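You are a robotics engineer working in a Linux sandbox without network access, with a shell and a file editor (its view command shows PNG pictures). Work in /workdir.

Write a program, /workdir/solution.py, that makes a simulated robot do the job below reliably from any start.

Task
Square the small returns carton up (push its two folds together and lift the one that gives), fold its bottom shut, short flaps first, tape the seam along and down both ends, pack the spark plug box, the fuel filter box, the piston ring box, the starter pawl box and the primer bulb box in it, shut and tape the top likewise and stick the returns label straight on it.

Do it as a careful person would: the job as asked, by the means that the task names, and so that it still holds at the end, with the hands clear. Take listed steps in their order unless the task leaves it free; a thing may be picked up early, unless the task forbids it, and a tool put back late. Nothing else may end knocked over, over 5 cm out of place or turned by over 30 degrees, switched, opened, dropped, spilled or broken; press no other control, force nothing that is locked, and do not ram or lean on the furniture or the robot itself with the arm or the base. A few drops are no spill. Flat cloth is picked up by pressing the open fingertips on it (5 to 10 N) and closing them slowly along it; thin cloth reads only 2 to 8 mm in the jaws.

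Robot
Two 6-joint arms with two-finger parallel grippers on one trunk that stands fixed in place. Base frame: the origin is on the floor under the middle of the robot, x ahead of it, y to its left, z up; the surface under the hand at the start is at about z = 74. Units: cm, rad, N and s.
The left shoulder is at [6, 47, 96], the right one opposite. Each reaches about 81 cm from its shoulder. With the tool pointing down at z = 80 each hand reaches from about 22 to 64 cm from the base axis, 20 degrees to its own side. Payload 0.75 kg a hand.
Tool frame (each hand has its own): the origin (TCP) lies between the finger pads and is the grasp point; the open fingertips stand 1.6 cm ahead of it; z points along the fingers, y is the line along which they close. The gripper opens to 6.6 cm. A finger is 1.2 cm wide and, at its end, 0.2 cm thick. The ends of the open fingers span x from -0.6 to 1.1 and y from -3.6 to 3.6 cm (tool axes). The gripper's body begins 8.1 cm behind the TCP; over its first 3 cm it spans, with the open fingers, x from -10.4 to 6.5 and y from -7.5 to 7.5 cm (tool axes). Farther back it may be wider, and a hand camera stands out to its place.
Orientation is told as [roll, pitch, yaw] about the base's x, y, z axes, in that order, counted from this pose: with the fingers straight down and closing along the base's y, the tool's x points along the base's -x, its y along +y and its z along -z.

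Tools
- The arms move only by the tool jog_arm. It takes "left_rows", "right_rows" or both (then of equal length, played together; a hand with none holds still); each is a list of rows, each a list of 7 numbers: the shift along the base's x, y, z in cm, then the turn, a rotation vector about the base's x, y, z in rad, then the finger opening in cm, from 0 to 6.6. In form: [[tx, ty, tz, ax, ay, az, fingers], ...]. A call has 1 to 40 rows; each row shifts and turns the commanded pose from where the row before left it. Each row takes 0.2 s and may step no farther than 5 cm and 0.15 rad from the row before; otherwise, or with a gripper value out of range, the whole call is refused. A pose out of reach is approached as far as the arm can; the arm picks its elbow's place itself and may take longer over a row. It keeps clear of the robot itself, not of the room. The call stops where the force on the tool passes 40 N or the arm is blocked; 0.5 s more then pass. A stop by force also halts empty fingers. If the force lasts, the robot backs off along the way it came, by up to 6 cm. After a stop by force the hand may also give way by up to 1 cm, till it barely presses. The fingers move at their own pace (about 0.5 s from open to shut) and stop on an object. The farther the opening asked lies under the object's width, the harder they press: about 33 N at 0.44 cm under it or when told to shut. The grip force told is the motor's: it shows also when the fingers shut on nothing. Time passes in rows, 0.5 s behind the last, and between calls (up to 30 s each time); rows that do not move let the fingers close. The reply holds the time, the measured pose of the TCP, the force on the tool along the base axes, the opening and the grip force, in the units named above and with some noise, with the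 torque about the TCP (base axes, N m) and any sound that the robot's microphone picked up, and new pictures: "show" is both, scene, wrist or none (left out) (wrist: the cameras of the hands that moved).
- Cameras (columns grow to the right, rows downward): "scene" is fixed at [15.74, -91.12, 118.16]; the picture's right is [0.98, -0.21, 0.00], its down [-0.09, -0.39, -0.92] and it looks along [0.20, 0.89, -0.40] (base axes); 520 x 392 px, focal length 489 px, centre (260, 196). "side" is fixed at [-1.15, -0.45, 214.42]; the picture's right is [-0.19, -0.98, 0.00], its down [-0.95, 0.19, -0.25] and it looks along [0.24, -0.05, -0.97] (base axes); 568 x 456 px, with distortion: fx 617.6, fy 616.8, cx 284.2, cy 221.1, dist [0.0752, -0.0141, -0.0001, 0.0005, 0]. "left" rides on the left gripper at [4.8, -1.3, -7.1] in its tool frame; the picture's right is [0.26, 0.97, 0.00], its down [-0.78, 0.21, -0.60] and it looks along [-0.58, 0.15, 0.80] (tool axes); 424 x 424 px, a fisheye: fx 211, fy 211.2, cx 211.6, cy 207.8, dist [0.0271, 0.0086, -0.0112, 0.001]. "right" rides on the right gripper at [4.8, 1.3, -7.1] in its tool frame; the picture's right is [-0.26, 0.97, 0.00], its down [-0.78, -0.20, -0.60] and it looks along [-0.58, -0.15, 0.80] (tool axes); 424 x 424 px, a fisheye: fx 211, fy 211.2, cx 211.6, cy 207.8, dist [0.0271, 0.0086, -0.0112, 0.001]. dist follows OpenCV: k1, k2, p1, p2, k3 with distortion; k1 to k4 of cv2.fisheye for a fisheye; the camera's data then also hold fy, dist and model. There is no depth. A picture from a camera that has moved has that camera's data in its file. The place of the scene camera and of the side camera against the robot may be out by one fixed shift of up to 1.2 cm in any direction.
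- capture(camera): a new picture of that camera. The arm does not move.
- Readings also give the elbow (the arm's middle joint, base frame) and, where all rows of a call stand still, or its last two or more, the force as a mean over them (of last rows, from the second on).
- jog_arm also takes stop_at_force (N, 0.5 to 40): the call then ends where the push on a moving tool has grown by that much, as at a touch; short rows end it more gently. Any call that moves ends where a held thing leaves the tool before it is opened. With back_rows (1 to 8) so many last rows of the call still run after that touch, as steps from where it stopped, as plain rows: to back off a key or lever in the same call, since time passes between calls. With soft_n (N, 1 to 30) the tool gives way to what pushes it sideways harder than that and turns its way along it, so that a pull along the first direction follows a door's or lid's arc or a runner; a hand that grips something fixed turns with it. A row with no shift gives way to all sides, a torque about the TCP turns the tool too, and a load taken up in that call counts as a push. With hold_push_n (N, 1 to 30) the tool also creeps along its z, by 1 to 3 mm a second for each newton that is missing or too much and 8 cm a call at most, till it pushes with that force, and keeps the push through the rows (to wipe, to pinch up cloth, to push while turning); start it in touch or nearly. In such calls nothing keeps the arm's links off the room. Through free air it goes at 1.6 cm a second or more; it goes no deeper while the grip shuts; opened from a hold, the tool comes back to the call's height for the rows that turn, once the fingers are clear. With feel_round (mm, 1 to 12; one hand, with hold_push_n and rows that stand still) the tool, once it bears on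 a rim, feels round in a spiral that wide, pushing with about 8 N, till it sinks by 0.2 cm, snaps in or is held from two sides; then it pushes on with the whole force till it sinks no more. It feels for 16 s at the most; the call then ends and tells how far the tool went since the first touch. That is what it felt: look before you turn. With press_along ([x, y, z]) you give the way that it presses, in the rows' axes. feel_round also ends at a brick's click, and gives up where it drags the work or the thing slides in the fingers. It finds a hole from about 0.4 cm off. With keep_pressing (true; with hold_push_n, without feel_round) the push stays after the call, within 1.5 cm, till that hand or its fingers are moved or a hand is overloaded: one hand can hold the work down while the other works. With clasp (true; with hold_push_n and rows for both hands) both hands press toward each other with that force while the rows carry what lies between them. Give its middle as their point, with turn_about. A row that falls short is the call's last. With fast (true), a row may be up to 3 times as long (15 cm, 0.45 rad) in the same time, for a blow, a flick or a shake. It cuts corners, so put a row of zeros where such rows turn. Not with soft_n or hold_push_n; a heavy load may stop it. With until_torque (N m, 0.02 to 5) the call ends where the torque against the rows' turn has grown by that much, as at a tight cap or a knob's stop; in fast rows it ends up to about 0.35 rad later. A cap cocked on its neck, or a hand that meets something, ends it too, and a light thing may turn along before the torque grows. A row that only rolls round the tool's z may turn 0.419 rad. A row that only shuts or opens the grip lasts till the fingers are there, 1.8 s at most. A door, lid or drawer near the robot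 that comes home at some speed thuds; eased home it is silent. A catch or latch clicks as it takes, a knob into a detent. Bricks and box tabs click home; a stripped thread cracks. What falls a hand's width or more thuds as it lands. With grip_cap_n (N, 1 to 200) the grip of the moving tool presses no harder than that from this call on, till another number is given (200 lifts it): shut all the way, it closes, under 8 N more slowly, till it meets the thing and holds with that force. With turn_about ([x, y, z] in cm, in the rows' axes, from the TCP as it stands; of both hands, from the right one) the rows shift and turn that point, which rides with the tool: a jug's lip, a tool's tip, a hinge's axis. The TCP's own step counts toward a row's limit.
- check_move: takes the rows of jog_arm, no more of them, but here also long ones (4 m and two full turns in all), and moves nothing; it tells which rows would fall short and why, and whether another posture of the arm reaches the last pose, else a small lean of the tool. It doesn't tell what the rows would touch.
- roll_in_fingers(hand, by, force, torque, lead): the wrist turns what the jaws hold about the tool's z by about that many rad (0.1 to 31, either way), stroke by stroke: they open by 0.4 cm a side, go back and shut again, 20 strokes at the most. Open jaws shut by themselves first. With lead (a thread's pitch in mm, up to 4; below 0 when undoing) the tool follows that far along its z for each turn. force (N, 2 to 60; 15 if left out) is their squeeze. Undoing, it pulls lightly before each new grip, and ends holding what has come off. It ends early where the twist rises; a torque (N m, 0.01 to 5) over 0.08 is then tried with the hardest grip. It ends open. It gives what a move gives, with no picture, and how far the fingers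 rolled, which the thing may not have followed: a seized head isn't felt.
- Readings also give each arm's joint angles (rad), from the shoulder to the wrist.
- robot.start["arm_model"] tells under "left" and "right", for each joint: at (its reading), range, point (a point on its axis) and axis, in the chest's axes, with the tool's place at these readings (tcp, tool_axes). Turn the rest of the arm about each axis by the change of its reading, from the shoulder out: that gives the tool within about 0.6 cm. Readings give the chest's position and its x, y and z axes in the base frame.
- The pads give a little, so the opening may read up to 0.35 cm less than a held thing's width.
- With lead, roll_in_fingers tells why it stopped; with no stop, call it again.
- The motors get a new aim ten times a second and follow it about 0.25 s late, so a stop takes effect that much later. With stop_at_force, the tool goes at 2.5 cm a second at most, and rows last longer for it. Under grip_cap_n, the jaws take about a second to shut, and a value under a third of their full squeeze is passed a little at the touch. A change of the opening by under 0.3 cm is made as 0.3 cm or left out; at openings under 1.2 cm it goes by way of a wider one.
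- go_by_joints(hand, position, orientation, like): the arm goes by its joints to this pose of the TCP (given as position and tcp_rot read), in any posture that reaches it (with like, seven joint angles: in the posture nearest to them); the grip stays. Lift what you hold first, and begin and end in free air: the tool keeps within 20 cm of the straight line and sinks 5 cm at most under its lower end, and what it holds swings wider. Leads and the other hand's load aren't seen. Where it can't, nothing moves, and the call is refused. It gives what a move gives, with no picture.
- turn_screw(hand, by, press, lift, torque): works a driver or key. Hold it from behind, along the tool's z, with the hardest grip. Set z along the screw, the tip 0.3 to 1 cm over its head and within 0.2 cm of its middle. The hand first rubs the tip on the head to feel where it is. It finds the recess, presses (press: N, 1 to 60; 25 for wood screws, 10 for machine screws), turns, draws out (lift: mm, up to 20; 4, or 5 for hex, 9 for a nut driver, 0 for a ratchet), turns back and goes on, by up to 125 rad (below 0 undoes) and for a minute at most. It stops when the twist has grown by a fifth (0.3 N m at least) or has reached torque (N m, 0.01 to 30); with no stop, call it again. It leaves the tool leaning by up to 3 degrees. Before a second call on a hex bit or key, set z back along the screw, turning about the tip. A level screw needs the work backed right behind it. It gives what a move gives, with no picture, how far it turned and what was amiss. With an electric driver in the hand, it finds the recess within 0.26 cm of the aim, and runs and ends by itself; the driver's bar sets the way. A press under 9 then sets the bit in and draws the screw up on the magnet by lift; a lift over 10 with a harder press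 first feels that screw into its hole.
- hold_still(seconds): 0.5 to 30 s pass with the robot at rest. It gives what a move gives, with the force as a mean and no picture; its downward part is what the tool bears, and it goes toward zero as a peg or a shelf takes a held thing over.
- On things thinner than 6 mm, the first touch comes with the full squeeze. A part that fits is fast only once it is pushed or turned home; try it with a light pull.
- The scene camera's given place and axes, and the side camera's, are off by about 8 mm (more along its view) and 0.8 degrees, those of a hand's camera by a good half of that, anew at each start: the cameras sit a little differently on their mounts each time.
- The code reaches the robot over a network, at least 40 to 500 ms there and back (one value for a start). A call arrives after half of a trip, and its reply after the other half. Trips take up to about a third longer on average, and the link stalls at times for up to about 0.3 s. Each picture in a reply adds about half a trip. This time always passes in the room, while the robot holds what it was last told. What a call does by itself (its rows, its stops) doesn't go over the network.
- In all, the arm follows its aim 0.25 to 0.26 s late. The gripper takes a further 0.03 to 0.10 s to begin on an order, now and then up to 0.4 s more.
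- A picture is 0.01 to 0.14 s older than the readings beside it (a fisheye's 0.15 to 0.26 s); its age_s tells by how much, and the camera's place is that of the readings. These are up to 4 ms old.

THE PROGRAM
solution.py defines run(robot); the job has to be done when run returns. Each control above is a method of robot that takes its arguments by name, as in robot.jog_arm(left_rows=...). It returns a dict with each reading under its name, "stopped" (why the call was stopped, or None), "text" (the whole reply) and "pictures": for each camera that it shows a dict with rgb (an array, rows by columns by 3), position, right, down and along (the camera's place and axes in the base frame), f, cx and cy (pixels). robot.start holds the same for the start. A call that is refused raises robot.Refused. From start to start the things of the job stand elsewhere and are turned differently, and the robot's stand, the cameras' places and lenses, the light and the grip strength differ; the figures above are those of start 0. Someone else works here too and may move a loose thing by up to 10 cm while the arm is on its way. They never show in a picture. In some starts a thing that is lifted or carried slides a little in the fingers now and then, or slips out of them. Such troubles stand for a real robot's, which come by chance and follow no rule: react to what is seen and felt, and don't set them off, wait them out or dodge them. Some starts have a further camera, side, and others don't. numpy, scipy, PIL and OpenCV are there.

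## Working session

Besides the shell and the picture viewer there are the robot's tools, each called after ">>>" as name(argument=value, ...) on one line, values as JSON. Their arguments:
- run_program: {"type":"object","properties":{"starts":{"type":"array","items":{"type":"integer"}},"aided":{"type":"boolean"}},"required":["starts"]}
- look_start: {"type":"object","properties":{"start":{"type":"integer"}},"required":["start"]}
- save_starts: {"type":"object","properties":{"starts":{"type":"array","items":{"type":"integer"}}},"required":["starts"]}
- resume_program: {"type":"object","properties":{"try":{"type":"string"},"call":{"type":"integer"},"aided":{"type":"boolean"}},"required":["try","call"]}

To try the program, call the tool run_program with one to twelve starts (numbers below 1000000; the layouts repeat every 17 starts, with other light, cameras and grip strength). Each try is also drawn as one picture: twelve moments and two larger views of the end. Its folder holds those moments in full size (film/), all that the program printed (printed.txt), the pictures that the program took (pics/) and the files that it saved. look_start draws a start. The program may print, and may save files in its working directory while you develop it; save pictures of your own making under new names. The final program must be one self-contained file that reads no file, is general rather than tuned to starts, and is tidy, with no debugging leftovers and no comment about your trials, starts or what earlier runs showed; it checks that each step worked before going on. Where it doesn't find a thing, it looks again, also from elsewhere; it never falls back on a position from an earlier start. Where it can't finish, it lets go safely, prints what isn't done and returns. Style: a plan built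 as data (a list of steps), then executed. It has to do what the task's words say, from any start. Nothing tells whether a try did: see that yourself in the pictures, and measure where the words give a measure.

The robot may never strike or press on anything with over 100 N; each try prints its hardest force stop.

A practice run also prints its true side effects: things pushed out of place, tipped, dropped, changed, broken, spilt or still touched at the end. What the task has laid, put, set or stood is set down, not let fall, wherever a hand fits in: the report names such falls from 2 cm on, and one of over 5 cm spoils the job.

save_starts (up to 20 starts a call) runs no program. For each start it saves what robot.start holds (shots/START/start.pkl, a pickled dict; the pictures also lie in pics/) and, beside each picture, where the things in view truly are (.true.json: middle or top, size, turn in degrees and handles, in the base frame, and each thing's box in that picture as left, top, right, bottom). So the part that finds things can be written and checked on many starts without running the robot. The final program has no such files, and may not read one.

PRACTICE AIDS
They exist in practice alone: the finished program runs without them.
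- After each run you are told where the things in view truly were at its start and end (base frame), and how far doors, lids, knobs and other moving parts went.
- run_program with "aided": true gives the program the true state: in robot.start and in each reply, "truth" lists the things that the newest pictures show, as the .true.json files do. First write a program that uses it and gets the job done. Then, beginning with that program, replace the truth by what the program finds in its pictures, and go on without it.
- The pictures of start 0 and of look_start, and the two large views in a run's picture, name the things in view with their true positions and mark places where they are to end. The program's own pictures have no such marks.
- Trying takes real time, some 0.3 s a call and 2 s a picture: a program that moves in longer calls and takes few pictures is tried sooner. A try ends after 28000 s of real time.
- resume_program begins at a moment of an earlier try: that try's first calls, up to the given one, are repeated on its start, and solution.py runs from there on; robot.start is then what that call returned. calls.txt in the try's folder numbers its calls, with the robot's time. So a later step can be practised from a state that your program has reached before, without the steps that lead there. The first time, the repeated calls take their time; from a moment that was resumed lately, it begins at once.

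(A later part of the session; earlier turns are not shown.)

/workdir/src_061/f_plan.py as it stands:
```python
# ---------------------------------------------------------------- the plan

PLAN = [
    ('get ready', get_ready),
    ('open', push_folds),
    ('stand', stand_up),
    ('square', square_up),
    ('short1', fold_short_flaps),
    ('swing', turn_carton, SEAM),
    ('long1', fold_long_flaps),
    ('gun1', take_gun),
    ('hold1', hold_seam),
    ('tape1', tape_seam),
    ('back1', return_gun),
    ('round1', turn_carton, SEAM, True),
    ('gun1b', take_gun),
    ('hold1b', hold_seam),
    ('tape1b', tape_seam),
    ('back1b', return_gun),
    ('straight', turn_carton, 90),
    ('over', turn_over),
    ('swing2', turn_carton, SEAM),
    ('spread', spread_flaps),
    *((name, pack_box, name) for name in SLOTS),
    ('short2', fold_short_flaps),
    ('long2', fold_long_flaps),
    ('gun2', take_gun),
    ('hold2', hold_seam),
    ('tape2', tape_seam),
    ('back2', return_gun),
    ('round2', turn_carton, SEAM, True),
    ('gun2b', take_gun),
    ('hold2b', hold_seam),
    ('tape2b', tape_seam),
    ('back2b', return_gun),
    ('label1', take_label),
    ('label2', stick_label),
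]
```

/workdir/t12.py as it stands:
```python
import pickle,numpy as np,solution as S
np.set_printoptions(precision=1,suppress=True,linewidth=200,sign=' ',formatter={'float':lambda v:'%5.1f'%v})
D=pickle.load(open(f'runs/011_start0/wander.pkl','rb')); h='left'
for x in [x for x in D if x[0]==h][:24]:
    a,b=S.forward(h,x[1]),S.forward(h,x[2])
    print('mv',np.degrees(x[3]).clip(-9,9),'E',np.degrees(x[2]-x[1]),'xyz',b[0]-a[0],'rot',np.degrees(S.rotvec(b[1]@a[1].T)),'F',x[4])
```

```bash
cd /workdir && grep -n "^def \|^class " src/e_steps.py && sed -n '/^def push_folds/,/^def stand_carton/p' src/e_steps.py | head -150
```

```text
12:class Job:
79:def get_ready(job):
86:def on_short_wall(c, hand, along_wall, lean, press):
93:def askew(c, leans=(4, 4), press=0.3):
98:class Opening:
140:def slide_carton(job):
166:def push_folds(job):
191:def standing(middle, angle, tip=90):
196:def stand_up(job):
210:def astride_folds(c, off):
225:def square_up(job):
252:def posed(c, middle, turn=0.0, roll=0.0):
259:def by_walls(c, walls, press):
270:def turn_carton(job, seam, half_round=False):
301:def clasp(c, press, pitch=0.0):
311:def turn_over(job):
337:def on_short_flaps(c, folding, angle, off=0.0):
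350:def bend_short_flaps(job, folding, goal, seconds):
365:def fold_short_flaps(job):
382:def on_long_flaps(c, angle, off, tilt, inside=False):
394:def fold_long_flaps(job):
416:def spread_flaps(job):
440:def gun_axes(travel, lean):
446:def holding(job, roller, axes):
452:def rearing(job, place, share):
461:def gun_aloft(job, place):
467:def show_gun(job):
473:def check_grip(job):
480:def take_gun(job):
508:def lift_gun(job):
515:def return_gun(job):
531:def gun_way(job, goal):
545:def gun_grip(job, poses, part):
569:def lead_gun(job, part, way, rolling=()):
592:def shift_gun(job, home):
608:def recover_gun(job):
622:def hold_seam(job):
632:class Roller:
673:def roll_tape(job):
699:def taped_halves(job):
712:def tape_seam(job):
739:def on_box(job, name, grasp):
747:def best_grasp(job, name, tilts, rolls, onwards, shifts):
765:def take_box(job, name, grasp, shifts):
788:def set_box_down(job, shift):
797:def fetch_box(job, name):
814:def find_box(job, name):
832:def pack_box(job, name):
864:def take_label(job):
891:def label_place(c):
896:def dab(job, s):
904:def lay_label(job):
926:def press_label(job):
def push_folds(job):
    """The left fingertips stop one fold while the right ones push and lift the other, till the carton lies open."""
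    H, eyes, higher = job.hands, job.eyes, 0.0
    for _ in range(8):
        slide_carton(job)
        opening = Opening(eyes.places['flat carton'], higher)
        H.swing(**opening.at_folds(2, 16.6, 6))
        if not eyes.still_there('flat carton'):
            continue
        H.settle(**opening.at_folds(2, 16.6, 1.4))
        H.move(**opening.at_folds(2, 16.6), step=0.5)
        H.follow(opening.lifting()[:1], step=0.4, wait=1)
        H.follow(opening.lifting()[1:5], step=0.8, wait=1)
        wall, beneath = eyes.redness('right', opening.on_right_wall(40, (3, 4, 5, 6)), opening.on_right_wall(0, (7, 9, 11)))
        if wall > beneath + 0.27:
            break
        higher += 0.15 if beneath < -0.2 else -0.12  # the fingertips went under the fold, or over it
        H.follow(opening.lifting()[3::-1] + [opening.at_folds(2, 17), opening.at_folds(2, 17, 6)], step=0.8)
    else:
        raise Failed('the flat carton does not open')
    del eyes.places['flat carton']
    job.carton = opening.carton(100, 8.5)
    H.follow(opening.lifting()[5:] + opening.raising(), step=0.8, wait=1)


def standing(middle, angle, tip=90):
    """The carton with its short walls facing the two hands, tipped so far from lying to standing bottom up."""
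    return Carton(middle, rot(EY, tip - 90) @ rot(EZ, 90 - angle) @ UPSIDE_DOWN, angle)


def stand_up(job):
    """Lifts the open carton between the hands and stands it on its top flaps."""
    H, c = job.hands, job.carton
    spot = job.spot + (STANDING + 0.1) * EZ
    high = spot + 5 * EZ
    H.follow([askew(Carton(c.p + 3 * EZ, c.R, 100), (36, 4)), askew(standing(high, 100, 0))], step=1.0, turn=0.06, wait=1)
    H.follow([askew(standing(high, 100, tip)) for tip in range(15, 91, 15)] + [askew(standing(spot, 100))], step=1.0, turn=0.08, wait=1)
    job.carton = standing(spot, 70)
    H.move(**askew(standing(spot, 100), press=-5), step=0.8)
    H.shift(**{hand: -3 * SIDE[hand] * EY + 16 * EZ for hand in HANDS})
    job.park()
    job.look()


def astride_folds(c, off):
    """The open fingers astride the two upright folds, with one fingertip on each of a fold's walls."""
    poses, width = {}, 5.2
    for hand in HANDS:
        middle, out, short, _ = c.wall(hand)
        long, short = SIDE[hand] * c.seam, -SIDE[hand] * short
        fold = middle - short * SHORT / 2 - (long + short) * BOARD / sind(c.angle)
        most = azimuth(shoulder(hand) - fold) - 7 if hand == 'left' else 133
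        way = SIDE[hand] * heading(np.clip(azimuth(c.seam) + c.angle / 2 + np.interp(c.angle, (60, 135), (0, -9)), 100, most))
        R = tool(leaning(way, 72), x=EZ)
        a, b = np.linalg.lstsq(np.column_stack([long, -short]), R[:, 1] * (width + 0.1), rcond=None)[0]
        poses[hand] = *within_reach(hand, fold + (abs(a) * long + abs(b) * short) / 2 - (off + 0.2) * way + 2.0 * EZ, R), width
    return poses


def square_up(job):
    """Pushes the two folds together well past square and holds them, so that the carton springs back to square."""
    H, spot = job.hands, job.spot + STANDING * EZ

    def skewed(angle, share=1.0):
        seam = 106 - azimuth(vec(LONG + SHORT * cosd(angle), SHORT * sind(angle), 0))
        seam = azimuth(c.seam) + (seam - azimuth(c.seam)) * share
        return Carton(c.p + (spot - c.p) * share, rot(EZ, seam - 90) @ UPSIDE_DOWN, angle)

    for press in (0.4, 0.8, 1.2):
        c = job.carton
        H.swing(**{hand: (*within_reach(hand, p + 3 * EZ - 4 * SIDE[hand] * EY, R), grip) for hand, (p, R, grip) in astride_folds(c, 5).items()})
        H.settle(**astride_folds(c, 5), tolerance=0.4)
        H.move(**astride_folds(c, 0), step=1.2)
        H.follow([astride_folds(skewed(c.angle + (135 - c.angle) * t, min(1, 1.6 * t)), -press) for t in np.linspace(0.1, 1, 10)], step=0.8, wait=1)
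        H.call('hold_still', seconds=30)
        H.follow([astride_folds(skewed(angle), 0) for angle in (125, 115, 105, 95, 88)] + [astride_folds(skewed(88), 5)], step=0.8)
        H.shift(**{hand: 5 * EZ - 5 * SIDE[hand] * EY - 2 * EX for hand in HANDS})
        job.park()
        job.carton = skewed(95)
        if job.look().angle > 84:
            return
    raise Failed('the carton does not stay square')


# ---------------------------------------------------------------- carrying the carton

def posed(c, middle, turn=0.0, roll=0.0):
    """The carton moved to this middle, turned so far on the spot and rolled so far about the base's y."""
    moved = copy.deepcopy(c)
    moved.p, moved.R = middle, rot(EY, roll) @ rot(EZ, turn) @ c.R
    return moved


def by_walls(c, walls, press):
    """Shut fingertips on the middles of two opposite walls."""
    poses = {}
    for hand, wall in zip(HANDS, walls):
        middle, out, _, _ = c.wall(wall)
        way = SIDE[hand] * heading(90 + 0.28 * wrap(azimuth(out) - 90, 180))
        R = tool(leaning(way, 55), x=-EZ)
        poses[hand] = *within_reach(hand, middle + out * (BOARD - press + 0.6 * abs(R[:, 0] @ out) + 0.2 * abs(R[:, 1] @ out)) + 2.5 * EZ, R), 0
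    return poses


def turn_carton(job, seam, half_round=False):
    """Slides the carton round between two fingertips, a quarter turn at a time, till it stands on its spot with its seam this way."""
    H = job.hands
    left = wrap(seam - azimuth(job.carton.seam), 180) - 180 * half_round
    for attempt in range(7):
        c = job.carton
        if abs(left) < 3 + attempt and norm((c.p - job.spot)[:2]) < 1.5 + 0.3 * attempt:
            job.carton = c.facing(seam)
            return
        options = []
        for pair in (('left', 'right'), ('front', 'back')):
            walls = sorted(pair, key=lambda wall: -c.wall(wall)[1][1])
            line = azimuth(c.wall(walls[0])[1])
            turn = np.clip(line + left, 38, 138) - line
            options.append((abs(left - turn) + 0.1 * abs(line - 90) + 1000 * (not 34 < line < 142), turn, walls))
        _, turn, walls = min(options)
        goal = job.spot + c.p[2] * EZ
        path = [posed(c, c.p + (goal - c.p) * t + 0.2 * EZ, turn * t) for t in np.linspace(0, 1, 10)]
        end = posed(c, goal, turn)
        H.swing(**{hand: (*within_reach(hand, p + 9 * EZ, R), 0) for hand, (p, R, _) in by_walls(c, walls, -4).items()})
        H.settle(**by_walls(c, walls, -2))
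        H.move(**by_walls(c, walls, 0.5), step=0.6, wait=1)
        H.follow([by_walls(k, walls, 0.5) for k in path + [end]], step=1.0, wait=1)
        H.move(**by_walls(end, walls, -3), step=0.8)
        H.move(**{hand: within_reach(hand, p + 9 * EZ, R) for hand, (p, R, _) in by_walls(end, walls, -4).items()})
        job.park()
        job.carton = end
        left -= turn + wrap(azimuth(job.look().seam) - azimuth(c.seam) - turn)
    raise Failed('the carton does not turn')


def clasp(c, press, pitch=0.0):
    """Fingertips one above the other on each short wall, the tools square to them but pitched down so far."""
    poses = {}
    for hand in HANDS:
        middle, out, along, _ = c.wall(hand)
        R = rot(np.cross(out, EZ), pitch) @ tool(-out, x=-along)
        poses[hand] = middle + out * (BOARD - press + 1.75 * sind(pitch)) + 2.0 * c.R[:, 2], R, 3.5
    return poses


def turn_over(job):
    """Lifts the carton, rolls it over about its seam and sets it down on its taped bottom."""
    if job.carton.up > 0:
        return
    turn_carton(job, 90)
```

```bash
cd /workdir && sed -n 1,165p src/e_steps.py; sed -n 311,436p src/e_steps.py
```

```text
# ---------------------------------------------------------------- squaring the carton up

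STANDING = MAT + HINGE['long'] + FLAP  # the height of the carton's middle when it stands on its open flaps
UPRIGHT = MAT + RIM  # and when it stands on its shut bottom
SEAM = 122  # the way that the seam runs while both hands and the tape gun work on it
UPSIDE_DOWN = np.column_stack([EY, EX, -EZ])


Taken = collections.namedtuple('Taken', 'name hand width place pose bent')  # a thing in a hand, and where and how it was taken


class Job:
    """What the robot knows."""

    def __init__(self, robot):
        self.hands = Hands(robot, self.obstacles)
        self.eyes = Eyes(self.hands)
        self.carton = None
        self.homes = {}
        self.gun_tilt = 0
        self.held = None
        self.taken = None

    @property
    def spot(self):
        """Where on the mat the carton is worked on: clear of the board behind it, and within reach."""
        x = self.eyes.mat[0]
        return vec(x - np.interp(x, (36, 48), (0.5, 5.5)), 2.5, 0)

    def obstacles(self, but=()):
        return self.eyes.obstacles(but) + (list(self.carton.panels().values()) if self.carton else [])

    def look(self, *walls):
        """Finds the standing carton anew, and the angles of these walls' upper flaps."""
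        self.carton = self.eyes.carton(self.carton, [(wall, self.carton.up) for wall in walls])
        return self.carton

    def parked(self, hand):
        """The hand stands back from the carton, with its camera on it."""
        z = leaning(heading(62 * SIDE[hand]), 45)
        return self.spot + 84 * EZ - 31 * z, tool(z, x=-EZ), OPEN

    def park(self, *hands):
        self.hands.swing(**{hand: self.parked(hand) for hand in hands or HANDS})

    def reach_for(self, name, hand, bent, poses):
        """Swings a hand to the first of the poses() at a thing and moves it on through the others, looking from each.
        Tells whether the thing lay still."""
        self.hands.swing(**{hand: poses()[0]}, bent=bent)
        for k in range(1, len(poses())):
            if not self.eyes.still_there(name, hand):
                return False
            self.hands.settle(**{hand: poses()[k]})
        return self.eyes.still_there(name, hand)

    def take(self, name, hand, *widths):
        """Shuts a hand on a thing, one of whose widths must then be felt."""
        arm = self.hands[hand]
        before = arm.grip
        self.hands.move(**{hand: (None, None, 0)}, wait=4)
        width = min(widths, key=lambda width: abs(width - arm.opening))
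        self.taken = Taken(name, hand, width, self.eyes.places.pop(name), arm.aim, arm.q[4] < 0)
        if not self.holds():
            self.release(before, self.taken.place)
            raise Failed('the jaws do not shut on the %s' % name)

    def holds(self):
        return -0.5 < self.hands[self.taken.hand].opening - self.taken.width < 0.5

    def release(self, opening, place=None):
        """Opens the hand that has taken a thing, which then lies at this place on the table, if at any."""
        arm, name, self.taken = self.hands[self.taken.hand], self.taken.name, None
        arm.load, arm.cargo = EMPTY, np.zeros((0, 3))
        if place is not None:
            self.eyes.places[name] = place
        self.hands.move(**{arm.hand: (None, None, min(OPEN, opening))}, wait=3)


def get_ready(job):
    views = job.eyes.calibrate()
    for name in ('flat carton', 'tape gun', 'label', *BOXES):
        job.eyes.find(name, views[-16 if name == 'flat carton' else -4:])
    job.homes = dict(job.eyes.places)


def on_short_wall(c, hand, along_wall, lean, press):
    """Open fingertips on a short wall, so far from its front edge, with the tool leaning toward its back edge."""
    middle, out, along, _ = c.wall(hand)
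    x = out * sind(lean) - along * cosd(lean)
    return middle + out * (BOARD - press) + along * (along_wall - SHORT / 2) + 0.6 * x, tool(-out * cosd(lean) - along * sind(lean), x=x), OPEN


def askew(c, leans=(4, 4), press=0.3):
    """The hold in which the two hands work the walls against each other."""
    return {'left': on_short_wall(c, 'left', 3.5, leans[0], press), 'right': on_short_wall(c, 'right', 12.5, leans[1], press)}


class Opening:
    """The hands' poses while the flat carton is pushed against the left fingertips, opened to an angle and shifted inward."""

    def __init__(self, place, higher=0.0):
        c = flat_carton(place)
        self.axes, self.higher, self.fold = c.R, higher, vec(*(c.p + ((LONG + SHORT) / 2 + 0.6) * c.seam)[:2], MAT)

    def carton(self, angle, shift=0):
        n = self.axes[:, 0]
        return Carton(self.fold - n * (shift + LONG / 2) + BOARD * EZ + SHORT / 2 * (EZ * sind(angle) - n * cosd(angle)), self.axes, angle)

    def at_folds(self, angle, radius, lift=0.0):
        n = self.axes[:, 0]
        left = tool(leaning(-n, np.interp(angle, (15, 50), (24, 35))), x=n)
        right = tool(leaning(n, np.interp(angle, (2, 30, 50), (35, 45, 60))), x=-n)
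        wall, out = EZ * sind(angle) - n * cosd(angle), -n * sind(angle) - EZ * cosd(angle)
        edge = self.fold - LONG * n + BOARD * EZ + radius * wall + np.interp(angle, (20, 50), (-self.higher, BOARD)) * out
        return {'left': (self.fold + n * 0.6 * (left[:, 0] @ n) + EZ * (lift - 0.15 - 0.6 * left[2, 0]), left, OPEN),
                'right': (edge + 0.6 * right[:, 0] + EZ * lift, right, OPEN)}

    def on_walls(self, angle, shift, left_at, right_at, left_tilt, right_tilt, press=0.2):
        c = self.carton(angle, shift)
        return {'left': on_short_wall(c, 'left', left_at, angle - left_tilt, press),
                'right': on_short_wall(c, 'right', right_at, 180 - angle - right_tilt, press)}

    def on_right_wall(self, angle, radii):
        middle, _, along, _ = self.carton(angle).wall('right')
        return np.array([middle + (radius - SHORT / 2) * along + aside * self.axes[:, 2] for radius in radii for aside in (-7, -4, 0, 4, 7)])

    def lifting(self):
        return [self.at_folds(*row) for row in ((2, 14.2), (8, 14.1), (15, 14.0), (25, 13.9), (40, 14.0), (50, 14.3))]

    def raising(self):
        return [self.on_walls(*row) for row in ((50, 0, 1, 14.8, 38, 60), (50, 0.5, 3.5, 14.8, 42, 62), (58, 3, 3.5, 14.8, 46, 66), (68, 5.5, 3.5, 14.8, 50, 72),
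                                                (80, 7.5, 3.5, 14.8, 55, 85), (90, 8.5, 3.5, 12.5, 60, 85), (100, 8.5, 3.5, 12.5, 64, 76, 0.3))]

    def room(self, solids):
        poses = [self.at_folds(2, 16.6)] + self.lifting() + self.raising()
        points = np.vstack([p + hand_points(grip) @ R.T for pose in poses for p, R, grip in pose.values()])
        return min(solid.distance(points).min() for solid in solids)


def slide_carton(job):
    """Both hands press on the flat carton and slide it to a place on the mat where they have room beside its folds."""
    H, eyes = job.hands, job.eyes
    middle, solids = vec(max(job.spot[0], eyes.mat[0] - 3), eyes.mat[1] - 1.5, 0), eyes.solids(but=['flat carton'])
    merit = lambda place: min(Opening(place).room(solids), 1.5) - 0.12 * norm((place - middle)[:2])
    goal = max((middle + (x, y, 0) for x in (-1.5, 0, 1.5, 3) for y in range(-3, 5)), key=merit)

    def on_top(place, height):
        p, n = vec(*place[:2], MAT + 1 + height), heading(place[2] + 90)
        return {hand: (p - SIDE[hand] * 11 * n, tool(leaning(SIDE[hand] * n, 25), x=-SIDE[hand] * n), OPEN) for hand in HANDS}

    for attempt in range(5):
        job.park()
        eyes.still_there('flat carton')
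        place = eyes.places['flat carton']
        if norm((place - goal)[:2]) < 3 and abs(place[2]) < 4 + attempt and merit(place) > merit(goal) - 0.4 - 0.3 * attempt:
            return
        H.swing(**on_top(place, 8))
        H.move(**on_top(place, 1))
        H.move(**on_top(place, -0.5 - 0.2 * attempt), step=0.6, wait=2)
        H.move(**on_top(goal, -0.5 - 0.2 * attempt), step=0.7, turn=0.03, wait=1)
        H.move(**on_top(goal, 8))
        eyes.places['flat carton'] = goal
    raise Failed('the flat carton does not slide')


def turn_over(job):
    """Lifts the carton, rolls it over about its seam and sets it down on its taped bottom."""
    if job.carton.up > 0:
        return
    turn_carton(job, 90)
    H, c = job.hands, job.carton
    turn, high = 90 - azimuth(c.seam), job.spot + (STANDING + 4.5) * EZ
    H.swing(**{hand: (p + 12 * EZ, R, grip) for hand, (p, R, grip) in clasp(c, -5, 12).items()})
    H.settle(**clasp(c, -2.5, 12))
    H.move(**clasp(c, 0.7, 12), step=0.6, wait=1)
    path = [posed(c, c.p + 2 * EZ)] + [posed(c, high, turn, roll) for roll in range(0, 181, 15)] + [posed(c, job.spot + (UPRIGHT + 5) * EZ, turn, 180)]
    down = posed(c, job.spot + (UPRIGHT - 0.1) * EZ, turn, 180)
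    H.follow([clasp(k, 0.7) for k in path] + [clasp(posed(down, down.p + 2 * EZ), 0.7, 18), clasp(down, 0.7, 26)], step=1.0, turn=0.07, wait=1)
    job.carton = down
    H.move(**clasp(down, -3, 26), step=0.7)
    H.shift(**{hand: -3 * SIDE[hand] * EY + 16 * EZ for hand in HANDS})
    job.park()
    unturned = posed(job.look(), job.carton.p + (STANDING - UPRIGHT) * EZ)
    unturned.R = rot(unturned.seam, 180) @ unturned.R
    if job.eyes.rather(unturned, job.carton):
        job.carton = unturned
        raise Failed('the carton has not turned over')


# ---------------------------------------------------------------- the flaps

def on_short_flaps(c, folding, angle, off=0.0):
    """The shut fingers of the folding hands on the outside of their short flaps. Any other hand backs the carton below its flap."""
    poses = {}
    for hand in HANDS:
        (hinge, way, normal), (_, out, along, _) = c.flap(hand, c.up, angle), c.wall(hand)
        away = along * np.sign(along @ c.across)
        at, tilt = hinge - 1.3 * EZ + out * (0.4 + off), 25
        if hand in folding:
            at, tilt = hinge + way * np.interp(angle, (10, 70), (5.3, 3.7)) + normal * (0.35 + off), np.interp(angle, (0, 60, 90, 150), (27, 22, 22, 2))
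        poses[hand] = *within_reach(hand, at + away * 1.5, tool(leaning(-out, tilt) + 0.15 * away, x=-away)), 0
    return poses


def bend_short_flaps(job, folding, goal, seconds):
    """Bends these hands' short flaps inward to an angle, holds them there, and looks how far they spring back."""
    H, c = job.hands, job.carton
    start = min(c.flaps[hand, c.up] for hand in folding)
    H.swing(**{hand: (*within_reach(hand, p + 7 * EZ, R), 0) for hand, (p, R, _) in on_short_flaps(c, folding, start, 2.5).items()})
    H.settle(**on_short_flaps(c, folding, start, 2.5))
    H.follow([on_short_flaps(c, folding, angle) for angle in np.linspace(start, goal, 14)], step=1.0, wait=1)
    H.call('hold_still', seconds=seconds)
    H.follow([on_short_flaps(c, folding, angle) for angle in np.linspace(goal, goal / 2, 6)] + [on_short_flaps(c, folding, goal / 2, 1.5)], step=1.5)
    H.move(**{hand: within_reach(hand, H[hand].aim[0] + 8 * EZ, H[hand].aim[1]) for hand in HANDS})
    job.park()
    c.flaps.update({(hand, c.up): 0.56 * goal for hand in folding})
    job.look(*HANDS)


def fold_short_flaps(job):
    """Folds both short flaps well past shut and holds them there, so that they stay shut. On its shut bottom the carton would slide
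    between the two hands, so there each flap is first creased alone, and so is one that has stayed behind."""
    angle = lambda hand: job.carton.flaps[hand, job.carton.up]
    for goal in (161, 164, 167, 167):
        uncreased = [hand for hand in HANDS if angle(hand) < 40]
        if job.carton.up > 0 or len(uncreased) == 1:
            for hand in uncreased:
                bend_short_flaps(job, [hand], 108, 3)
            if min(map(angle, HANDS)) < 40:
                continue
        bend_short_flaps(job, HANDS, goal, 30)
        if min(map(angle, HANDS)) > 87:
            return
    raise Failed('the short flaps do not stay shut')


def on_long_flaps(c, angle, off, tilt, inside=False):
    """Shut fingers on the outside, or the inside, of both long flaps."""
    poses = {}
    for hand in HANDS:
        wall = c.long_wall(hand)
        (hinge, way, normal), out = c.flap(wall, c.up, angle), c.wall(wall)[1]
        R = tool(leaning(-out, tilt), x=-out if inside else out)
        side = -1 if inside else 1
        poses[hand] = *within_reach(hand, hinge + way * (5.8 if inside else 5.2) + side * normal * (BOARD / 2 + off + 0.6 * abs(R[:, 0] @ normal)), R), 0
    return poses


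def fold_long_flaps(job):
    """Folds both long flaps down on the short ones; they spring back about half way."""
    H = job.hands
    for goal in (92, 97, 102):
        c = job.carton
        walls = [c.long_wall(hand) for hand in HANDS]
        start = min(c.flaps[wall, c.up] for wall in walls)
        tilt = lambda angle: np.interp(angle, (-30, 0, 90), (62, 48, 40))
        H.swing(**{hand: (*within_reach(hand, p + 6 * EZ, R), 0) for hand, (p, R, _) in on_long_flaps(c, start, 4, tilt(start)).items()})
        H.settle(**on_long_flaps(c, start, 1.5, tilt(start)))
        H.follow([on_long_flaps(c, angle, 0, tilt(angle)) for angle in np.linspace(start, goal, 12)], step=1.0, wait=1)
        H.call('hold_still', seconds=30)
        H.follow([on_long_flaps(c, angle, 0, tilt(angle)) for angle in np.linspace(goal, 25, 5)], step=1.5)
        H.move(**{hand: within_reach(hand, H[hand].aim[0] + 6 * EZ, H[hand].aim[1]) for hand in HANDS})
        job.park()
        c.flaps.update({(wall, c.up): 52 for wall in walls})
        c = job.look(*walls)
        if min(c.flaps[wall, c.up] for wall in walls) > 42:
            return
    raise Failed('the long flaps do not fold')


def spread_flaps(job):
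    """Bends the long top flaps outward, to make room for a hand in the carton."""
    H = job.hands
    for goal in (-60, -70, -80):
        c = job.carton
        H.swing(**{hand: (*within_reach(hand, p + 6 * EZ, R), 0) for hand, (p, R, _) in on_long_flaps(c, 0, 3, 22, True).items()})
        H.settle(**on_long_flaps(c, 0, 3, 22, True))
        H.follow([on_long_flaps(c, angle, 0, 22, True) for angle in np.linspace(0, goal, 7)], step=1.0, wait=1)
        H.follow([on_long_flaps(c, angle, 0.5, 22, True) for angle in (-35, -10)], step=1.5)
        H.move(**{hand: within_reach(hand, H[hand].aim[0] + 8 * EZ, H[hand].aim[1]) for hand in HANDS})
        job.park()
        c.flaps.update({('front', 1): -28, ('back', 1): -28})
        c = job.look('front', 'back')
        if max(c.flaps['front', 1], c.flaps['back', 1]) < -18:
            return
    raise Failed('the long flaps do not stay bent outward')


# ---------------------------------------------------------------- taping

SEAM_END = LONG / 2 + BOARD
```

```bash
cd /workdir && cat src/b_arms.py
```

```text
# ---------------------------------------------------------------- arms

HANDS = ('left', 'right')
SIDE = {'left': -1, 'right': 1}
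OPEN = 6.6
UPPER, BEND, FORE, WRIST = math.hypot(30, 6), math.atan2(6, 30), 30.0, 20.0
LOW = vec(-3.05, -1.80, 0.06, -3.05, -1.82, -3.05)
HIGH = vec(3.05, 1.21, 3.08, 3.05, 2.18, 3.05)
FRICTION = np.radians([0.16, 0.48, 0.11, 0.17, 0.25, 0.14])  # how far each joint trails its aim
LOADED = np.radians([0, 0.082, 0.082, 0, 0, 0])  # and how much farther for each N m on it
SAG = np.radians([0, 0.188, 0.094, 0.5, 0.4, 0.9])  # how far each N m bends it
BIAS = vec(0.018, 0.02, 0.025, 0.03, 0.03, 0.03)  # the most, in rad, that each may be left off besides
STRAIGHT = 0.13  # rad: a wrist bent by less counts as straight
TIP = vec(0.3, 0, 1.6)  # the point between the fingertips, from the TCP: every pose below is that of this point
DOWN = np.diag([-1.0, 1.0, -1.0])
EMPTY = 0.0, np.zeros(3)
# How far an arm's build is likely to be off: its joints' zeros, its camera's turn and place, its foot's tilt and place, its links' lengths.
FLAWS = np.r_[np.radians([1.2, 0.5, 0.5, 4, 4, 4]), np.radians([0.4] * 3), [0.5] * 3, np.radians([0.3] * 2), 0.5, 0.3, 0.3, 0.15, 0.15]


def about_z(a):
    c, s = math.cos(a), math.sin(a)
    return np.array([[c, -s, 0], [s, c, 0], [0, 0, 1.0]])


def about_y(a):
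    c, s = math.cos(a), math.sin(a)
    return np.array([[c, 0, s], [0, 1.0, 0], [-s, 0, c]])


def shoulder(hand):
    return vec(6, -47 * SIDE[hand], 96)


def hand_for(place):
    return 'left' if place[1] > 0 else 'right'


def links(hand, q):
    """Elbow, wrist and tool axes at these joint angles."""
    s = SIDE[hand]
    waist = about_z(s * q[0])
    elbow = shoulder(hand) + UPPER * (waist @ about_y(q[1] + BEND))[:, 2]
    fore = waist @ about_y(q[1] + q[2])
    return elbow, elbow + FORE * fore[:, 2], fore @ about_z(s * q[3]) @ about_y(q[4]) @ about_z(s * q[5])


def forward(hand, q):
    _, wrist, R = links(hand, q)
    return wrist + R @ (TIP + WRIST * EZ), R


def inverse(hand, p, R, near=None, bent=False):
    """Joint angles for a pose, and the margin to the nearest limit (below zero: out of reach).
    The wrist is bent forward, or back if so asked, or whichever is nearer to the angles given."""
    s = SIDE[hand]
    w = p - R @ (TIP + WRIST * EZ) - shoulder(hand)
    spare = (UPPER + FORE - 0.6 - norm(w)) / 10
    d = min(max(norm(w), 5), UPPER + FORE - 0.3)
    waist = math.atan2(w[1], w[0])
    lean = math.atan2(math.hypot(w[0], w[1]), w[2])
    upper = lean - math.acos((UPPER ** 2 + d * d - FORE ** 2) / (2 * UPPER * d)) - BEND
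    fore = lean + math.acos((FORE ** 2 + d * d - UPPER ** 2) / (2 * FORE * d))
    M = (about_z(waist) @ about_y(fore)).T @ R
    pitch = math.acos(np.clip(M[2, 2], -1, 1))
    roll, spin = s * math.atan2(M[1, 2], M[0, 2]), s * math.atan2(M[2, 1], -M[2, 0])
    q = vec(s * waist, upper, fore - upper, roll, pitch, spin)
    flipped = vec(*q[:3], wrap(roll + math.pi, math.tau), -pitch, wrap(spin + math.pi, math.tau))
    if bent or near is not None and np.abs(flipped - near).sum() < np.abs(q - near).sum():
        q = flipped
    return q, min(spare, (q - LOW).min(), (HIGH - q).min())


def within_reach(hand, p, R):
    """The pose, with the tool leaned away from its shoulder as far as the arm's length asks."""
    for _ in range(20):
        w = p - R @ (TIP + WRIST * EZ) - shoulder(hand)
        if norm(w) < 58.5:
            break
        R = turned(unit(np.cross(R[:, 2], w)) * (norm(w) - 58.45) / 22) @ R
    return p, R


def weight_moments(hand, q, load):
    """What the arm's own weight and its load (kg, and where in the hand) do to each joint, in N m."""
    s, top = SIDE[hand], shoulder(hand)
    elbow, wrist, R = links(hand, q)
    level = about_z(s * q[0])[:, 1]
    fore = (wrist - elbow) / FORE
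    axes = (s * EZ, level, level, s * fore, rot(fore, s * math.degrees(q[3])) @ level, s * R[:, 2])
    masses = ((0.8, (top + elbow) / 2, 2), (0.85, (elbow + wrist) / 2, 3), (0.9, wrist + R @ vec(-1.5, 0, 9), 6),
              (load[0], wrist + R @ (TIP + WRIST * EZ + load[1]), 6))
    return vec(*(sum(np.cross(at - pivot, -0.098 * mass * EZ) @ axis for mass, at, last in masses if j < last)
                 for j, (pivot, axis) in enumerate(zip((top, top, elbow, elbow, wrist, wrist), axes))))


def hand_points(opening):
    """Points on the outside of a hand, in tool axes from the point between its fingertips."""
    points = []
    for back in (0, 0.7, 1.5, 2.5, 3.5, 4.5, 5.5, 7.3, 9.2):
        half, thick = min(0.6 + 0.37 * back, 3.2), min(0.2 + 0.39 * back, 2.3)
        points += [(x * half, s * (opening / 2 + y * thick), -back) for x in (-1, 0, 1) for y in (0, 1) for s in (-1, 1)]
    points += [(x * (3.0 - 0.12 * abs(y)) - 0.3, y, z) for x in (-1, 0, 1) for y in np.linspace(-7.7, 7.7, 9) for z in (-9.4, -12.5)]
    points += [(x, y, z) for x, z in ((4, -8.6), (5.4, -8.1), (6.3, -9.3), (5.2, -10.6)) for y in (-2.2, 0, 2.2)]
    points += [(x, y, z) for x, z in ((-5.5, -13), (-7, -12), (-8.6, -11.2), (-10.2, -11.6), (-11.2, -13.8), (-7.5, -16)) for y in (-2.3, 0, 2.3)]
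    points += [(x, y, z) for x in (-3, 2.6) for y in (-2.8, 2.8) for z in (-15, -18, -21.6, -24)]
    return np.array(points, float)


def arm_solids(hand, q, opening):
    elbow, wrist, R = links(hand, q)
    parts = (((0, 0, -1.5), (3, opening + 2, 3)), ((0, 0, -6), (6, opening + 4.6, 6.4)), ((-0.3, 0, -10.9), (6, 15.4, 3.3)),
             ((4.6, 0, -9.4), (3.6, 4.6, 2.8)), ((-8, 0, -13.6), (6.4, 4.6, 4.8)), ((-0.3, 0, -18.5), (6, 6, 12)))
    solids = [Solid(wrist + R @ (TIP + WRIST * EZ + middle), R, size) for middle, size in parts]
    level = about_z(SIDE[hand] * q[0])[:, 1]
    return solids + [Solid((a + b) / 2, tool(b - a, y=level), (7, 7, norm(b - a) + 4)) for a, b in ((shoulder(hand), elbow), (elbow, wrist))]


def clearance(hand, qs, outline, solids):
    """For each set of joint angles, the least distance from the hand's outline and the forearm to the solids."""
    points = []
    for q in qs:
        elbow, wrist, R = links(hand, q)
        points.append(np.vstack([wrist + (outline + TIP + WRIST * EZ) @ R.T, np.linspace(elbow, wrist, 6)]))
    radius = np.r_[np.zeros(len(outline)), np.full(6, 3.5)]
    return np.min([(solid.distance(np.array(points)) - radius).min(1) for solid in solids], axis=0)


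class Arm:
    """One arm: its flaws, what it was last told, and where it truly is."""

    def __init__(self, hand, reply):
        self.hand = hand
        self.calibrate(np.zeros(len(FLAWS)))
        self.bias = np.zeros(6)
        self.lead = np.zeros(6)
        self.load = EMPTY
        self.cargo = np.zeros((0, 3))
        self.adrift = False
        self.grip = OPEN
        self.read(reply)
        self.rest()
        self.sent = forward(hand, self.joints - SAG * weight_moments(hand, self.joints, EMPTY))

    def read(self, reply):
        hand = self.hand
        R = Rotation.from_euler('xyz', reply[hand + '_tcp_rot']).as_matrix() @ DOWN
        self.told = np.array(reply[hand + '_position'], float) + R @ TIP, R
        self.joints = np.delete(np.array(reply[hand + '_joint angles'], float), 2)
        self.force = np.array(reply[hand + '_contact_force'], float)
        self.opening = reply[hand + '_opening']

    def calibrate(self, flaws):
        self.offset, self.mount, tilt, self.foot, self.longer = np.split(flaws, (6, 12, 14, 17))
        self.tilt = turned((*tilt, 0))

    def adopt(self, flaws):
        """Goes on from where it is with newly learnt flaws."""
        sent = self.sent
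        self.calibrate(flaws)
        self.rest()
        self.sent = sent

    def pose_at(self, q):
        """The hand's true pose at these true joint angles."""
        top, (elbow, wrist, R) = shoulder(self.hand), links(self.hand, q)
        reach = (elbow - top) * (1 + self.longer[0] / UPPER) + (wrist - elbow) * (1 + self.longer[1] / FORE) + R @ (TIP + WRIST * EZ)
        return top + self.foot + self.tilt @ reach, self.tilt @ R

    def joints_for(self, p, R, near=None, bent=False):
        q = inverse(self.hand, p, R, near, bent)[0]
        return inverse(self.hand, p + forward(self.hand, q)[0] - self.pose_at(q)[0], self.tilt.T @ R, near, bent)

    @property
    def pose(self):
        (p, R), (a, A), (b, B) = self.told, forward(self.hand, self.joints), self.pose_at(self.joints + self.offset)
        return p + b - a, B @ A.T @ R

    @property
    def error(self):
        return self.pose[0] - self.aim[0]

    def rest(self):
        """Take the arm's aim to be where it is, as the robot does after a stop."""
        self.sent, self.aim, self.q = self.told, self.pose, self.joints + self.offset
        self.driven = self.q - self.bias

    def learn(self):
        """In free air, what is left between the aim and the hand is allowed for from now on."""
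        if norm(self.error) > 1.8:
            raise Stopped('the %s hand is held up by something' % self.hand)
        self.bias = np.clip(self.bias + self.joints + self.offset - self.q, -BIAS, BIAS)

    def ease(self, q):
        """How far, in rad, these true joint angles keep from the joints' limits and from a straight wrist."""
        readings = q - self.offset
        return min((readings - LOW).min(), (HIGH - readings).min(), abs(readings[4]) - 0.2)

    def command(self, q):
        """The joint angles to ask for in order to get these true ones, with friction and sag allowed for."""
        self.aim, self.q = self.pose_at(q), q
        driven, moments = q - self.bias, weight_moments(self.hand, q, self.load)
        band = 0.92 * (FRICTION + LOADED * np.abs(moments))
        self.lead, self.driven = np.clip(self.lead + 12 * (driven - self.driven), -band, band), driven
        return np.clip(driven - self.offset + self.lead - SAG * moments, LOW, HIGH)

    def row_to(self, q, grip):
        """The row that takes the hand to these true joint angles, and whether it gets there."""
        self.grip = grip
        p, R = forward(self.hand, self.command(q))
        tcp = self.sent[0] - self.sent[1] @ TIP
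        shift, turn = p - R @ TIP - tcp, rotvec(R @ self.sent[1].T)
        share = min(1, 4.9 / (norm(shift) + 1e-9), 0.148 / (norm(turn) + 1e-9))
        R = turned(turn * share) @ self.sent[1]
        self.sent = tcp + shift * share + R @ TIP, R
        return [round(float(v), 5) for v in (*shift * share, *turn * share, grip)], share == 1


class Hands:
    """Moves both arms along true poses."""

    def __init__(self, robot, obstacles):
        self.robot, self.obstacles = robot, obstacles
        self.arms = {hand: Arm(hand, robot.start) for hand in HANDS}
        self.sounds = []

    def __getitem__(self, hand):
        return self.arms[hand]

    def call(self, name, **arguments):
        try:
            reply = getattr(self.robot, name)(**arguments)
        except self.robot.Refused as refusal:
            raise Failed(str(refusal))
        if 'left_tcp_rot' in reply:
            for arm in self.arms.values():
                arm.read(reply)
        self.sounds += [word for line in re.findall('heard: (.*)', reply['text']) for word in re.findall('[a-z]+', line)]
        return reply

    def heard(self, sound):
        """How often this sound has been heard since it was last asked for."""
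        heard, self.sounds = self.sounds.count(sound), [other for other in self.sounds if other != sound]
        return heard

    def play(self, tracks, wait=0):
        """Runs tracks: for each hand a list of joint angles, each with an opening."""
        rows, before = [], {hand: self[hand].q for hand in tracks}
        for k in range(max(map(len, tracks.values()))):
            goal = {hand: track[min(k, len(track) - 1)] for hand, track in tracks.items()}
            n = max(self.rows_between(hand, before[hand], q, 4.4, 0.13) for hand, (q, _) in goal.items())
            rows += [{hand: (before[hand] + (q - before[hand]) * (i + 1) / n, grip) for hand, (q, grip) in goal.items()} for i in range(n)]
            before = {hand: q for hand, (q, _) in goal.items()}
        rows += rows[-1:] * wait
        while rows:
            straight = lambda row: [hand for hand, (q, _) in row.items() if abs(q[4] - self[hand].offset[4]) < STRAIGHT]
            # With a straight wrist a pose does not tell its joints apart, so that stretch is done by the joints.
            beyond = next((k for k, row in enumerate(rows) if not straight(row)), len(rows) - 1)
            if straight(rows[0]) and all([self.by_joints(hand, q) for hand, (q, _) in rows[beyond].items()]):
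                rows = rows[beyond:]
            part = {hand + '_rows': [] for hand in tracks}
            for _ in range(40):
                steps = {hand: self[hand].row_to(*rows[0][hand]) for hand in tracks}
                for hand, (row, _) in steps.items():
                    part[hand + '_rows'].append(row)
                if all(there for _, there in steps.values()):
                    rows.pop(0)
                if not rows or straight(rows[0]):
                    break
            reply = self.call('jog_arm', show='none', **part)
            astray = [hand for hand in tracks if np.abs(self[hand].joints + self[hand].offset - self[hand].q).max() > 0.5]
            if reply['stopped'] or astray or 'out of reach' in reply['text']:
                for hand, arm in self.arms.items():
                    if not self.by_joints(hand, arm.joints + arm.offset if hand in tracks else arm.q):
                        arm.rest()
                        arm.adrift = True
                raise Stopped(reply['stopped'] or 'the arm fell short')

    def by_joints(self, hand, q):
        """The robot's own move by its joints, which also settles what the arm was last told. Tells whether the robot took it."""
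        arm = copy.copy(self[hand])
        joints = arm.command(q)
        p, R = forward(hand, joints)
        try:
            self.call('go_by_joints', hand=hand, position=(p - R @ TIP).tolist(), like=np.insert(joints, 2, 0).tolist(),
                      orientation=Rotation.from_matrix(R @ DOWN).as_euler('xyz').tolist())
        except Failed:
            return False
        self[hand].command(q)
        self[hand].sent, self[hand].adrift = (p, R), False
        return True

    @staticmethod
    def rows_between(hand, a, b, step, turn):
        poses = [forward(hand, a + (b - a) * t) for t in np.linspace(0, 1, 5)]
        longest = max(max(norm(u[0] - v[0]) / step, norm(rotvec(u[1] @ v[1].T)) / turn) for u, v in zip(poses, poses[1:]))
        return max(1, math.ceil(max(4 * longest, np.abs(b - a).max() / 0.25) - 1e-6))

    def move(self, step=3.0, turn=0.11, wait=0, **paths):
        """Straight lines through the waypoints (position, axes, opening) of each hand; what is left out stays."""
        paths = {hand: path if isinstance(path, list) else [path] for hand, path in paths.items()}
        at = {hand: (*self[hand].aim, self[hand].grip) for hand in paths}
        q = {hand: self[hand].q for hand in paths}
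        tracks = {hand: [] for hand in paths}
        for k in range(max(map(len, paths.values()))):
            to = {}
            for hand, path in paths.items():
                point = (*path[min(k, len(path) - 1)], None, None, None)
                to[hand] = tuple(old if new is None else new for old, new in zip(at[hand], point))
            n = max(1, *(math.ceil(max(norm(to[h][0] - at[h][0]) / step, norm(rotvec(to[h][1] @ at[h][1].T)) / turn) - 1e-6) for h in paths))
            for hand in paths:
                for i in range(n):
                    q[hand] = self.solve(hand, between(at[hand], to[hand], (i + 1) / n), q[hand])
                    tracks[hand].append((q[hand], to[hand][2]))
            at = to
        self.play(tracks, wait)

    def follow(self, poses, **options):
        """Both hands through a list of waypoints, each of which names the hands."""
        self.move(**{hand: [pose[hand] for pose in poses] for hand in poses[0]}, **options)

    def shift(self, step=3.0, **shifts):
        self.move(step=step, **{hand: (self[hand].aim[0] + shift,) for hand, shift in shifts.items()})

    def solve(self, hand, pose, near):
        q, margin = self[hand].joints_for(*pose, near)
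        if margin < -0.15 or np.abs(q - near).max() > 2.0:
            raise Failed('the %s hand cannot get there' % hand)
        return q

    def room(self, route, grips, solids):
        """By how much a route of joint angles keeps more than its due distance from the solids and from the other arm."""
        samples = {hand: [self[hand].q] for hand in HANDS}
        for a, b in zip(route, route[1:]):
            n = max(self.rows_between(hand, a[hand], b[hand], 3, 0.2) for hand in a)
            for hand in HANDS:
                samples[hand] += list(np.linspace(a[hand], b[hand], n + 1)[1:]) if hand in a else [self[hand].q] * n
        spare = 9
        for hand, other in (HANDS, HANDS[::-1]):
            if hand in grips:
                qs, outline = samples[hand], np.vstack([hand_points(grips[hand])[::2], self[hand].cargo])
                gaps = np.minimum(clearance(hand, qs, outline, solids), [
                    clearance(hand, [q], outline, arm_solids(other, o, grips.get(other, self[other].grip)))[0] for q, o in zip(qs, samples[other])])
                steps = np.arange(len(qs))
                due = np.minimum(3, np.minimum(gaps[0] + 0.3 * steps, gaps[-1] + 0.3 * steps[::-1]))
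                strain = max(weight_moments(hand, q, self[hand].load)[1] for q in qs[1:-1] or qs)
                spare = min(spare, (gaps - due).min(), 12.5 - strain)
        return spare

    def swing(self, bent=False, **goals):
        """A move through free air, evenly in all joints, by a detour where something is in the way."""
        grips = {hand: goal[2] if len(goal) > 2 else self[hand].grip for hand, goal in goals.items()}
        start, end = {hand: self[hand].q for hand in goals}, {hand: self[hand].joints_for(*goal[:2], bent=bent)[0] for hand, goal in goals.items()}
        solids, rng = self.obstacles(), np.random.default_rng(0)

        def raised(qs, up):
            poses = {hand: forward(hand, q) for hand, q in qs.items()}
            return {hand: np.clip(inverse(hand, *within_reach(hand, p + up * EZ, R), qs[hand])[0], LOW + 0.1, HIGH - 0.1) for hand, (p, R) in poses.items()}

        def routes():
            yield start, end
            for up in (5, 10, 16):
                yield start, raised(start, up), raised(end, up), end
            for k in range(60):
                a, b = raised(start, rng.uniform(0, 12)), raised(end, rng.uniform(0, 12))
                via = {hand: (a[hand] + b[hand]) / 2 + rng.normal(vec(-0.5, -0.5, -0.3, 0, 0, 0)) * (0.15 + k / 150) for hand in goals}
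                yield start, a, {hand: np.clip(q, LOW + 0.1, HIGH - 0.1) for hand, q in via.items()}, b, end

        best = -99, None
        for route in routes():
            best = max(best, (self.room(route, grips, solids), route), key=lambda pair: pair[0])
            if best[0] > -0.5:
                break
        if best[0] < -2.5:
            raise Failed('there is no way for the %s hand' % ' and '.join(goals))
        self.play({hand: [(qs[hand], grips[hand]) for qs in best[1][1:]] for hand in goals}, 1)
        for hand in goals:
            if self[hand].adrift:
                self.by_joints(hand, self[hand].q)
            self[hand].learn()

    def settle(self, tolerance=0.15, **goals):
        """A move that ends in free air, with what the soft joints leave over taken out."""
        hands = [hand for hand in HANDS if hand in goals]
        self.move(wait=1, **goals)
        for _ in range(3):
            hands = [hand for hand in hands if norm(self[hand].error) > tolerance]
            if not hands:
                break
            for hand in hands:
                self[hand].learn()
            self.move(wait=1, **{hand: () for hand in hands})
```

```bash
cd /workdir && cat dev/t12.py && cat src/f_plan.py && python dev/t12.py 2>&1 | tail -60 | cut -c1-200
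```

```text
import glob,re,numpy as np
num=lambda s:[float(x) for x in re.findall(r'-?\d+\.?\d*',s)]
rows=[]
for d in sorted(glob.glob('/workdir/runs/0[67]*_start*')):
    try: L=open(d+'/log.txt').read().split('== open')[0].split('\n')
    except: continue
    m=[l for l in L if l.startswith('   mat ')]
    if not m: continue
    my=num(m[0])[1]; k=0
    for i,l in enumerate(L):
        if 'redness' in l:
            a,b=num(l.replace('float32',''))[:2]
            J=[x for x in L[i-6:i] if ' jog ' in x]
            th=[x for x in L[:i] if 'THING flat' in x][-1]; y=num(th.split('->')[1])[1]
            f=lambda s:(num(s.split(' r[')[1].split(' o')[0]), num(s.split(' l[')[1].split(' o')[0]))
            r,l_=f(J[-2])
            rows.append((y-18.8-(my-21),'%s #%d fold-edge %+.1f z%.1f lag%+.1f Fy%+3d Fz%+3d lFy%+3d  %s'%(d[14:].replace('_start',':'),k,y-18.8-(my-21),r[2],r[4],r[8],r[9],l_[8],'OK' if a>b+0.27 else 'under' if b<-0.2 else 'OVER'))); k+=1
rows.sort()
ok=[r for r in rows if r[1].endswith('OK')]
print(len(rows),len(ok)); print('OK edge',np.round([r[0] for r in ok],1)); print('OK lag',sorted(num(r[1].split('lag')[1])[0] for r in ok))
for r in rows:
    if not r[1].endswith('OK'): print(r[1])
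# ---------------------------------------------------------------- the plan

# Each step: what it does, how often it may be tried, its function and that function's arguments.
PLAN = [
    ('find the things', 2, get_ready),
    ('push the flat carton open', 2, push_folds),
    ('stand it bottom up', 1, stand_up),
    ('square it up', 3, square_up),
    ('fold the short bottom flaps', 3, fold_short_flaps),
    ('turn it for the taping', 3, turn_carton, SEAM),
    ('fold the long bottom flaps', 3, fold_long_flaps),
    ('tape the bottom seam', 5, tape_seam),
    ('turn the carton over', 3, turn_over),
    ('turn it for the packing', 3, turn_carton, SEAM),
    ('spread the long top flaps', 3, spread_flaps),
    *(('pack the ' + name, 5, pack_box, name) for name in SLOTS),
    ('fold the short top flaps', 3, fold_short_flaps),
    ('fold the long top flaps', 3, fold_long_flaps),
    ('tape the top seam', 5, tape_seam),
    ('turn it for the label', 3, turn_carton, SEAM),
    ('peel the label off', 4, take_label),
    ('lay the label on the top', 2, lay_label),
    ('press the label down', 1, press_label),
]


def stand_back(job):
    """After a mishap: draws both hands back, puts down the gun or a box that one of them holds, and parks them."""
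    H = job.hands
    if job.taken and (job.taken.name == 'fallen gun' or not job.holds()):
        job.release(job.taken.width + 1.3, job.taken.place if job.taken.name == 'label' else None)
    for hand in HANDS:
        H[hand].bias = np.zeros(6)
    H.move(step=1.5, **{hand: within_reach(hand, H[hand].aim[0] - 3 * H[hand].aim[1][:, 2] + 5 * EZ, H[hand].aim[1]) for hand in HANDS})
    if job.taken and job.taken.name == 'tape gun':
        job.park('left')
        return_gun(job)
    elif job.taken and job.taken.name in BOXES:
        set_box_down(job, np.zeros(3))
    job.park(*('right',) if job.taken else HANDS)


def let_go(job):
    """Leaves the work with both hands empty and clear of it."""
    for _ in range(3):
        try:
            stand_back(job)
            if job.taken:
                at, R = job.taken.pose
                job.hands.swing(left=(at + 8 * EZ, R), bent=True)
                job.hands.move(left=(at + 2 * EZ,), step=1.0)
                job.release(2.5, job.taken.place)
                stand_back(job)
            return
        except Exception as trouble:
            print('While letting go: %s.' % trouble)


def execute(job, what, tries, step, *arguments):
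    """Does a step, and after a mishap stands back, looks and does it again. Tells whether it is done."""
    for attempt in range(tries):
        try:
            if attempt:
                stand_back(job)
                if job.carton and not job.taken:
                    job.look()
            step(job, *arguments)
            return True
        except Exception as trouble:
            print('Trying to %s: %s.' % (what, trouble))
    return False


def run(robot):
    job = Job(robot)
    for k, step in enumerate(PLAN):
        if not execute(job, *step):
            let_go(job)
            print('Not done: %s.' % '; '.join(what for what, *_ in PLAN[k:]))
            return
    print('The carton is packed, taped and labelled.')


39 36
OK edge [-1.3 -1.3 -1.1 -1.  -1.  -0.9 -0.2 -0.1  0.2  0.3  0.3  0.3  0.4  0.6
  0.6  0.7  0.9  0.9  1.   1.   1.1  1.1  1.2  1.4  1.5  1.7  1.8  2.1
  2.1  2.1  2.1  2.1  2.2  2.3  2.3  2.7]
OK lag [-1.3, -0.8, -0.7, -0.7, -0.7, -0.7, -0.7, -0.7, -0.7, -0.7, -0.7, -0.6, -0.6, -0.6, -0.6, -0.6, -0.6, -0.6, -0.5, -0.5, -0.5, -0.5, -0.5, -0.5, -0.5, -0.5, -0.5, -0.5, -0.5, -0.5, -0.5, -0.5, 
070:64 #0 fold-edge -0.1 z74.6 lag-0.8 Fy-14 Fz+11 lFy +3  OVER
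070:64 #1 fold-edge +0.8 z74.7 lag-1.3 Fy-20 Fz+14 lFy +3  OVER
063:49 #0 fold-edge +1.0 z74.6 lag-1.2 Fy-26 Fz+22 lFy +5  OVER
```

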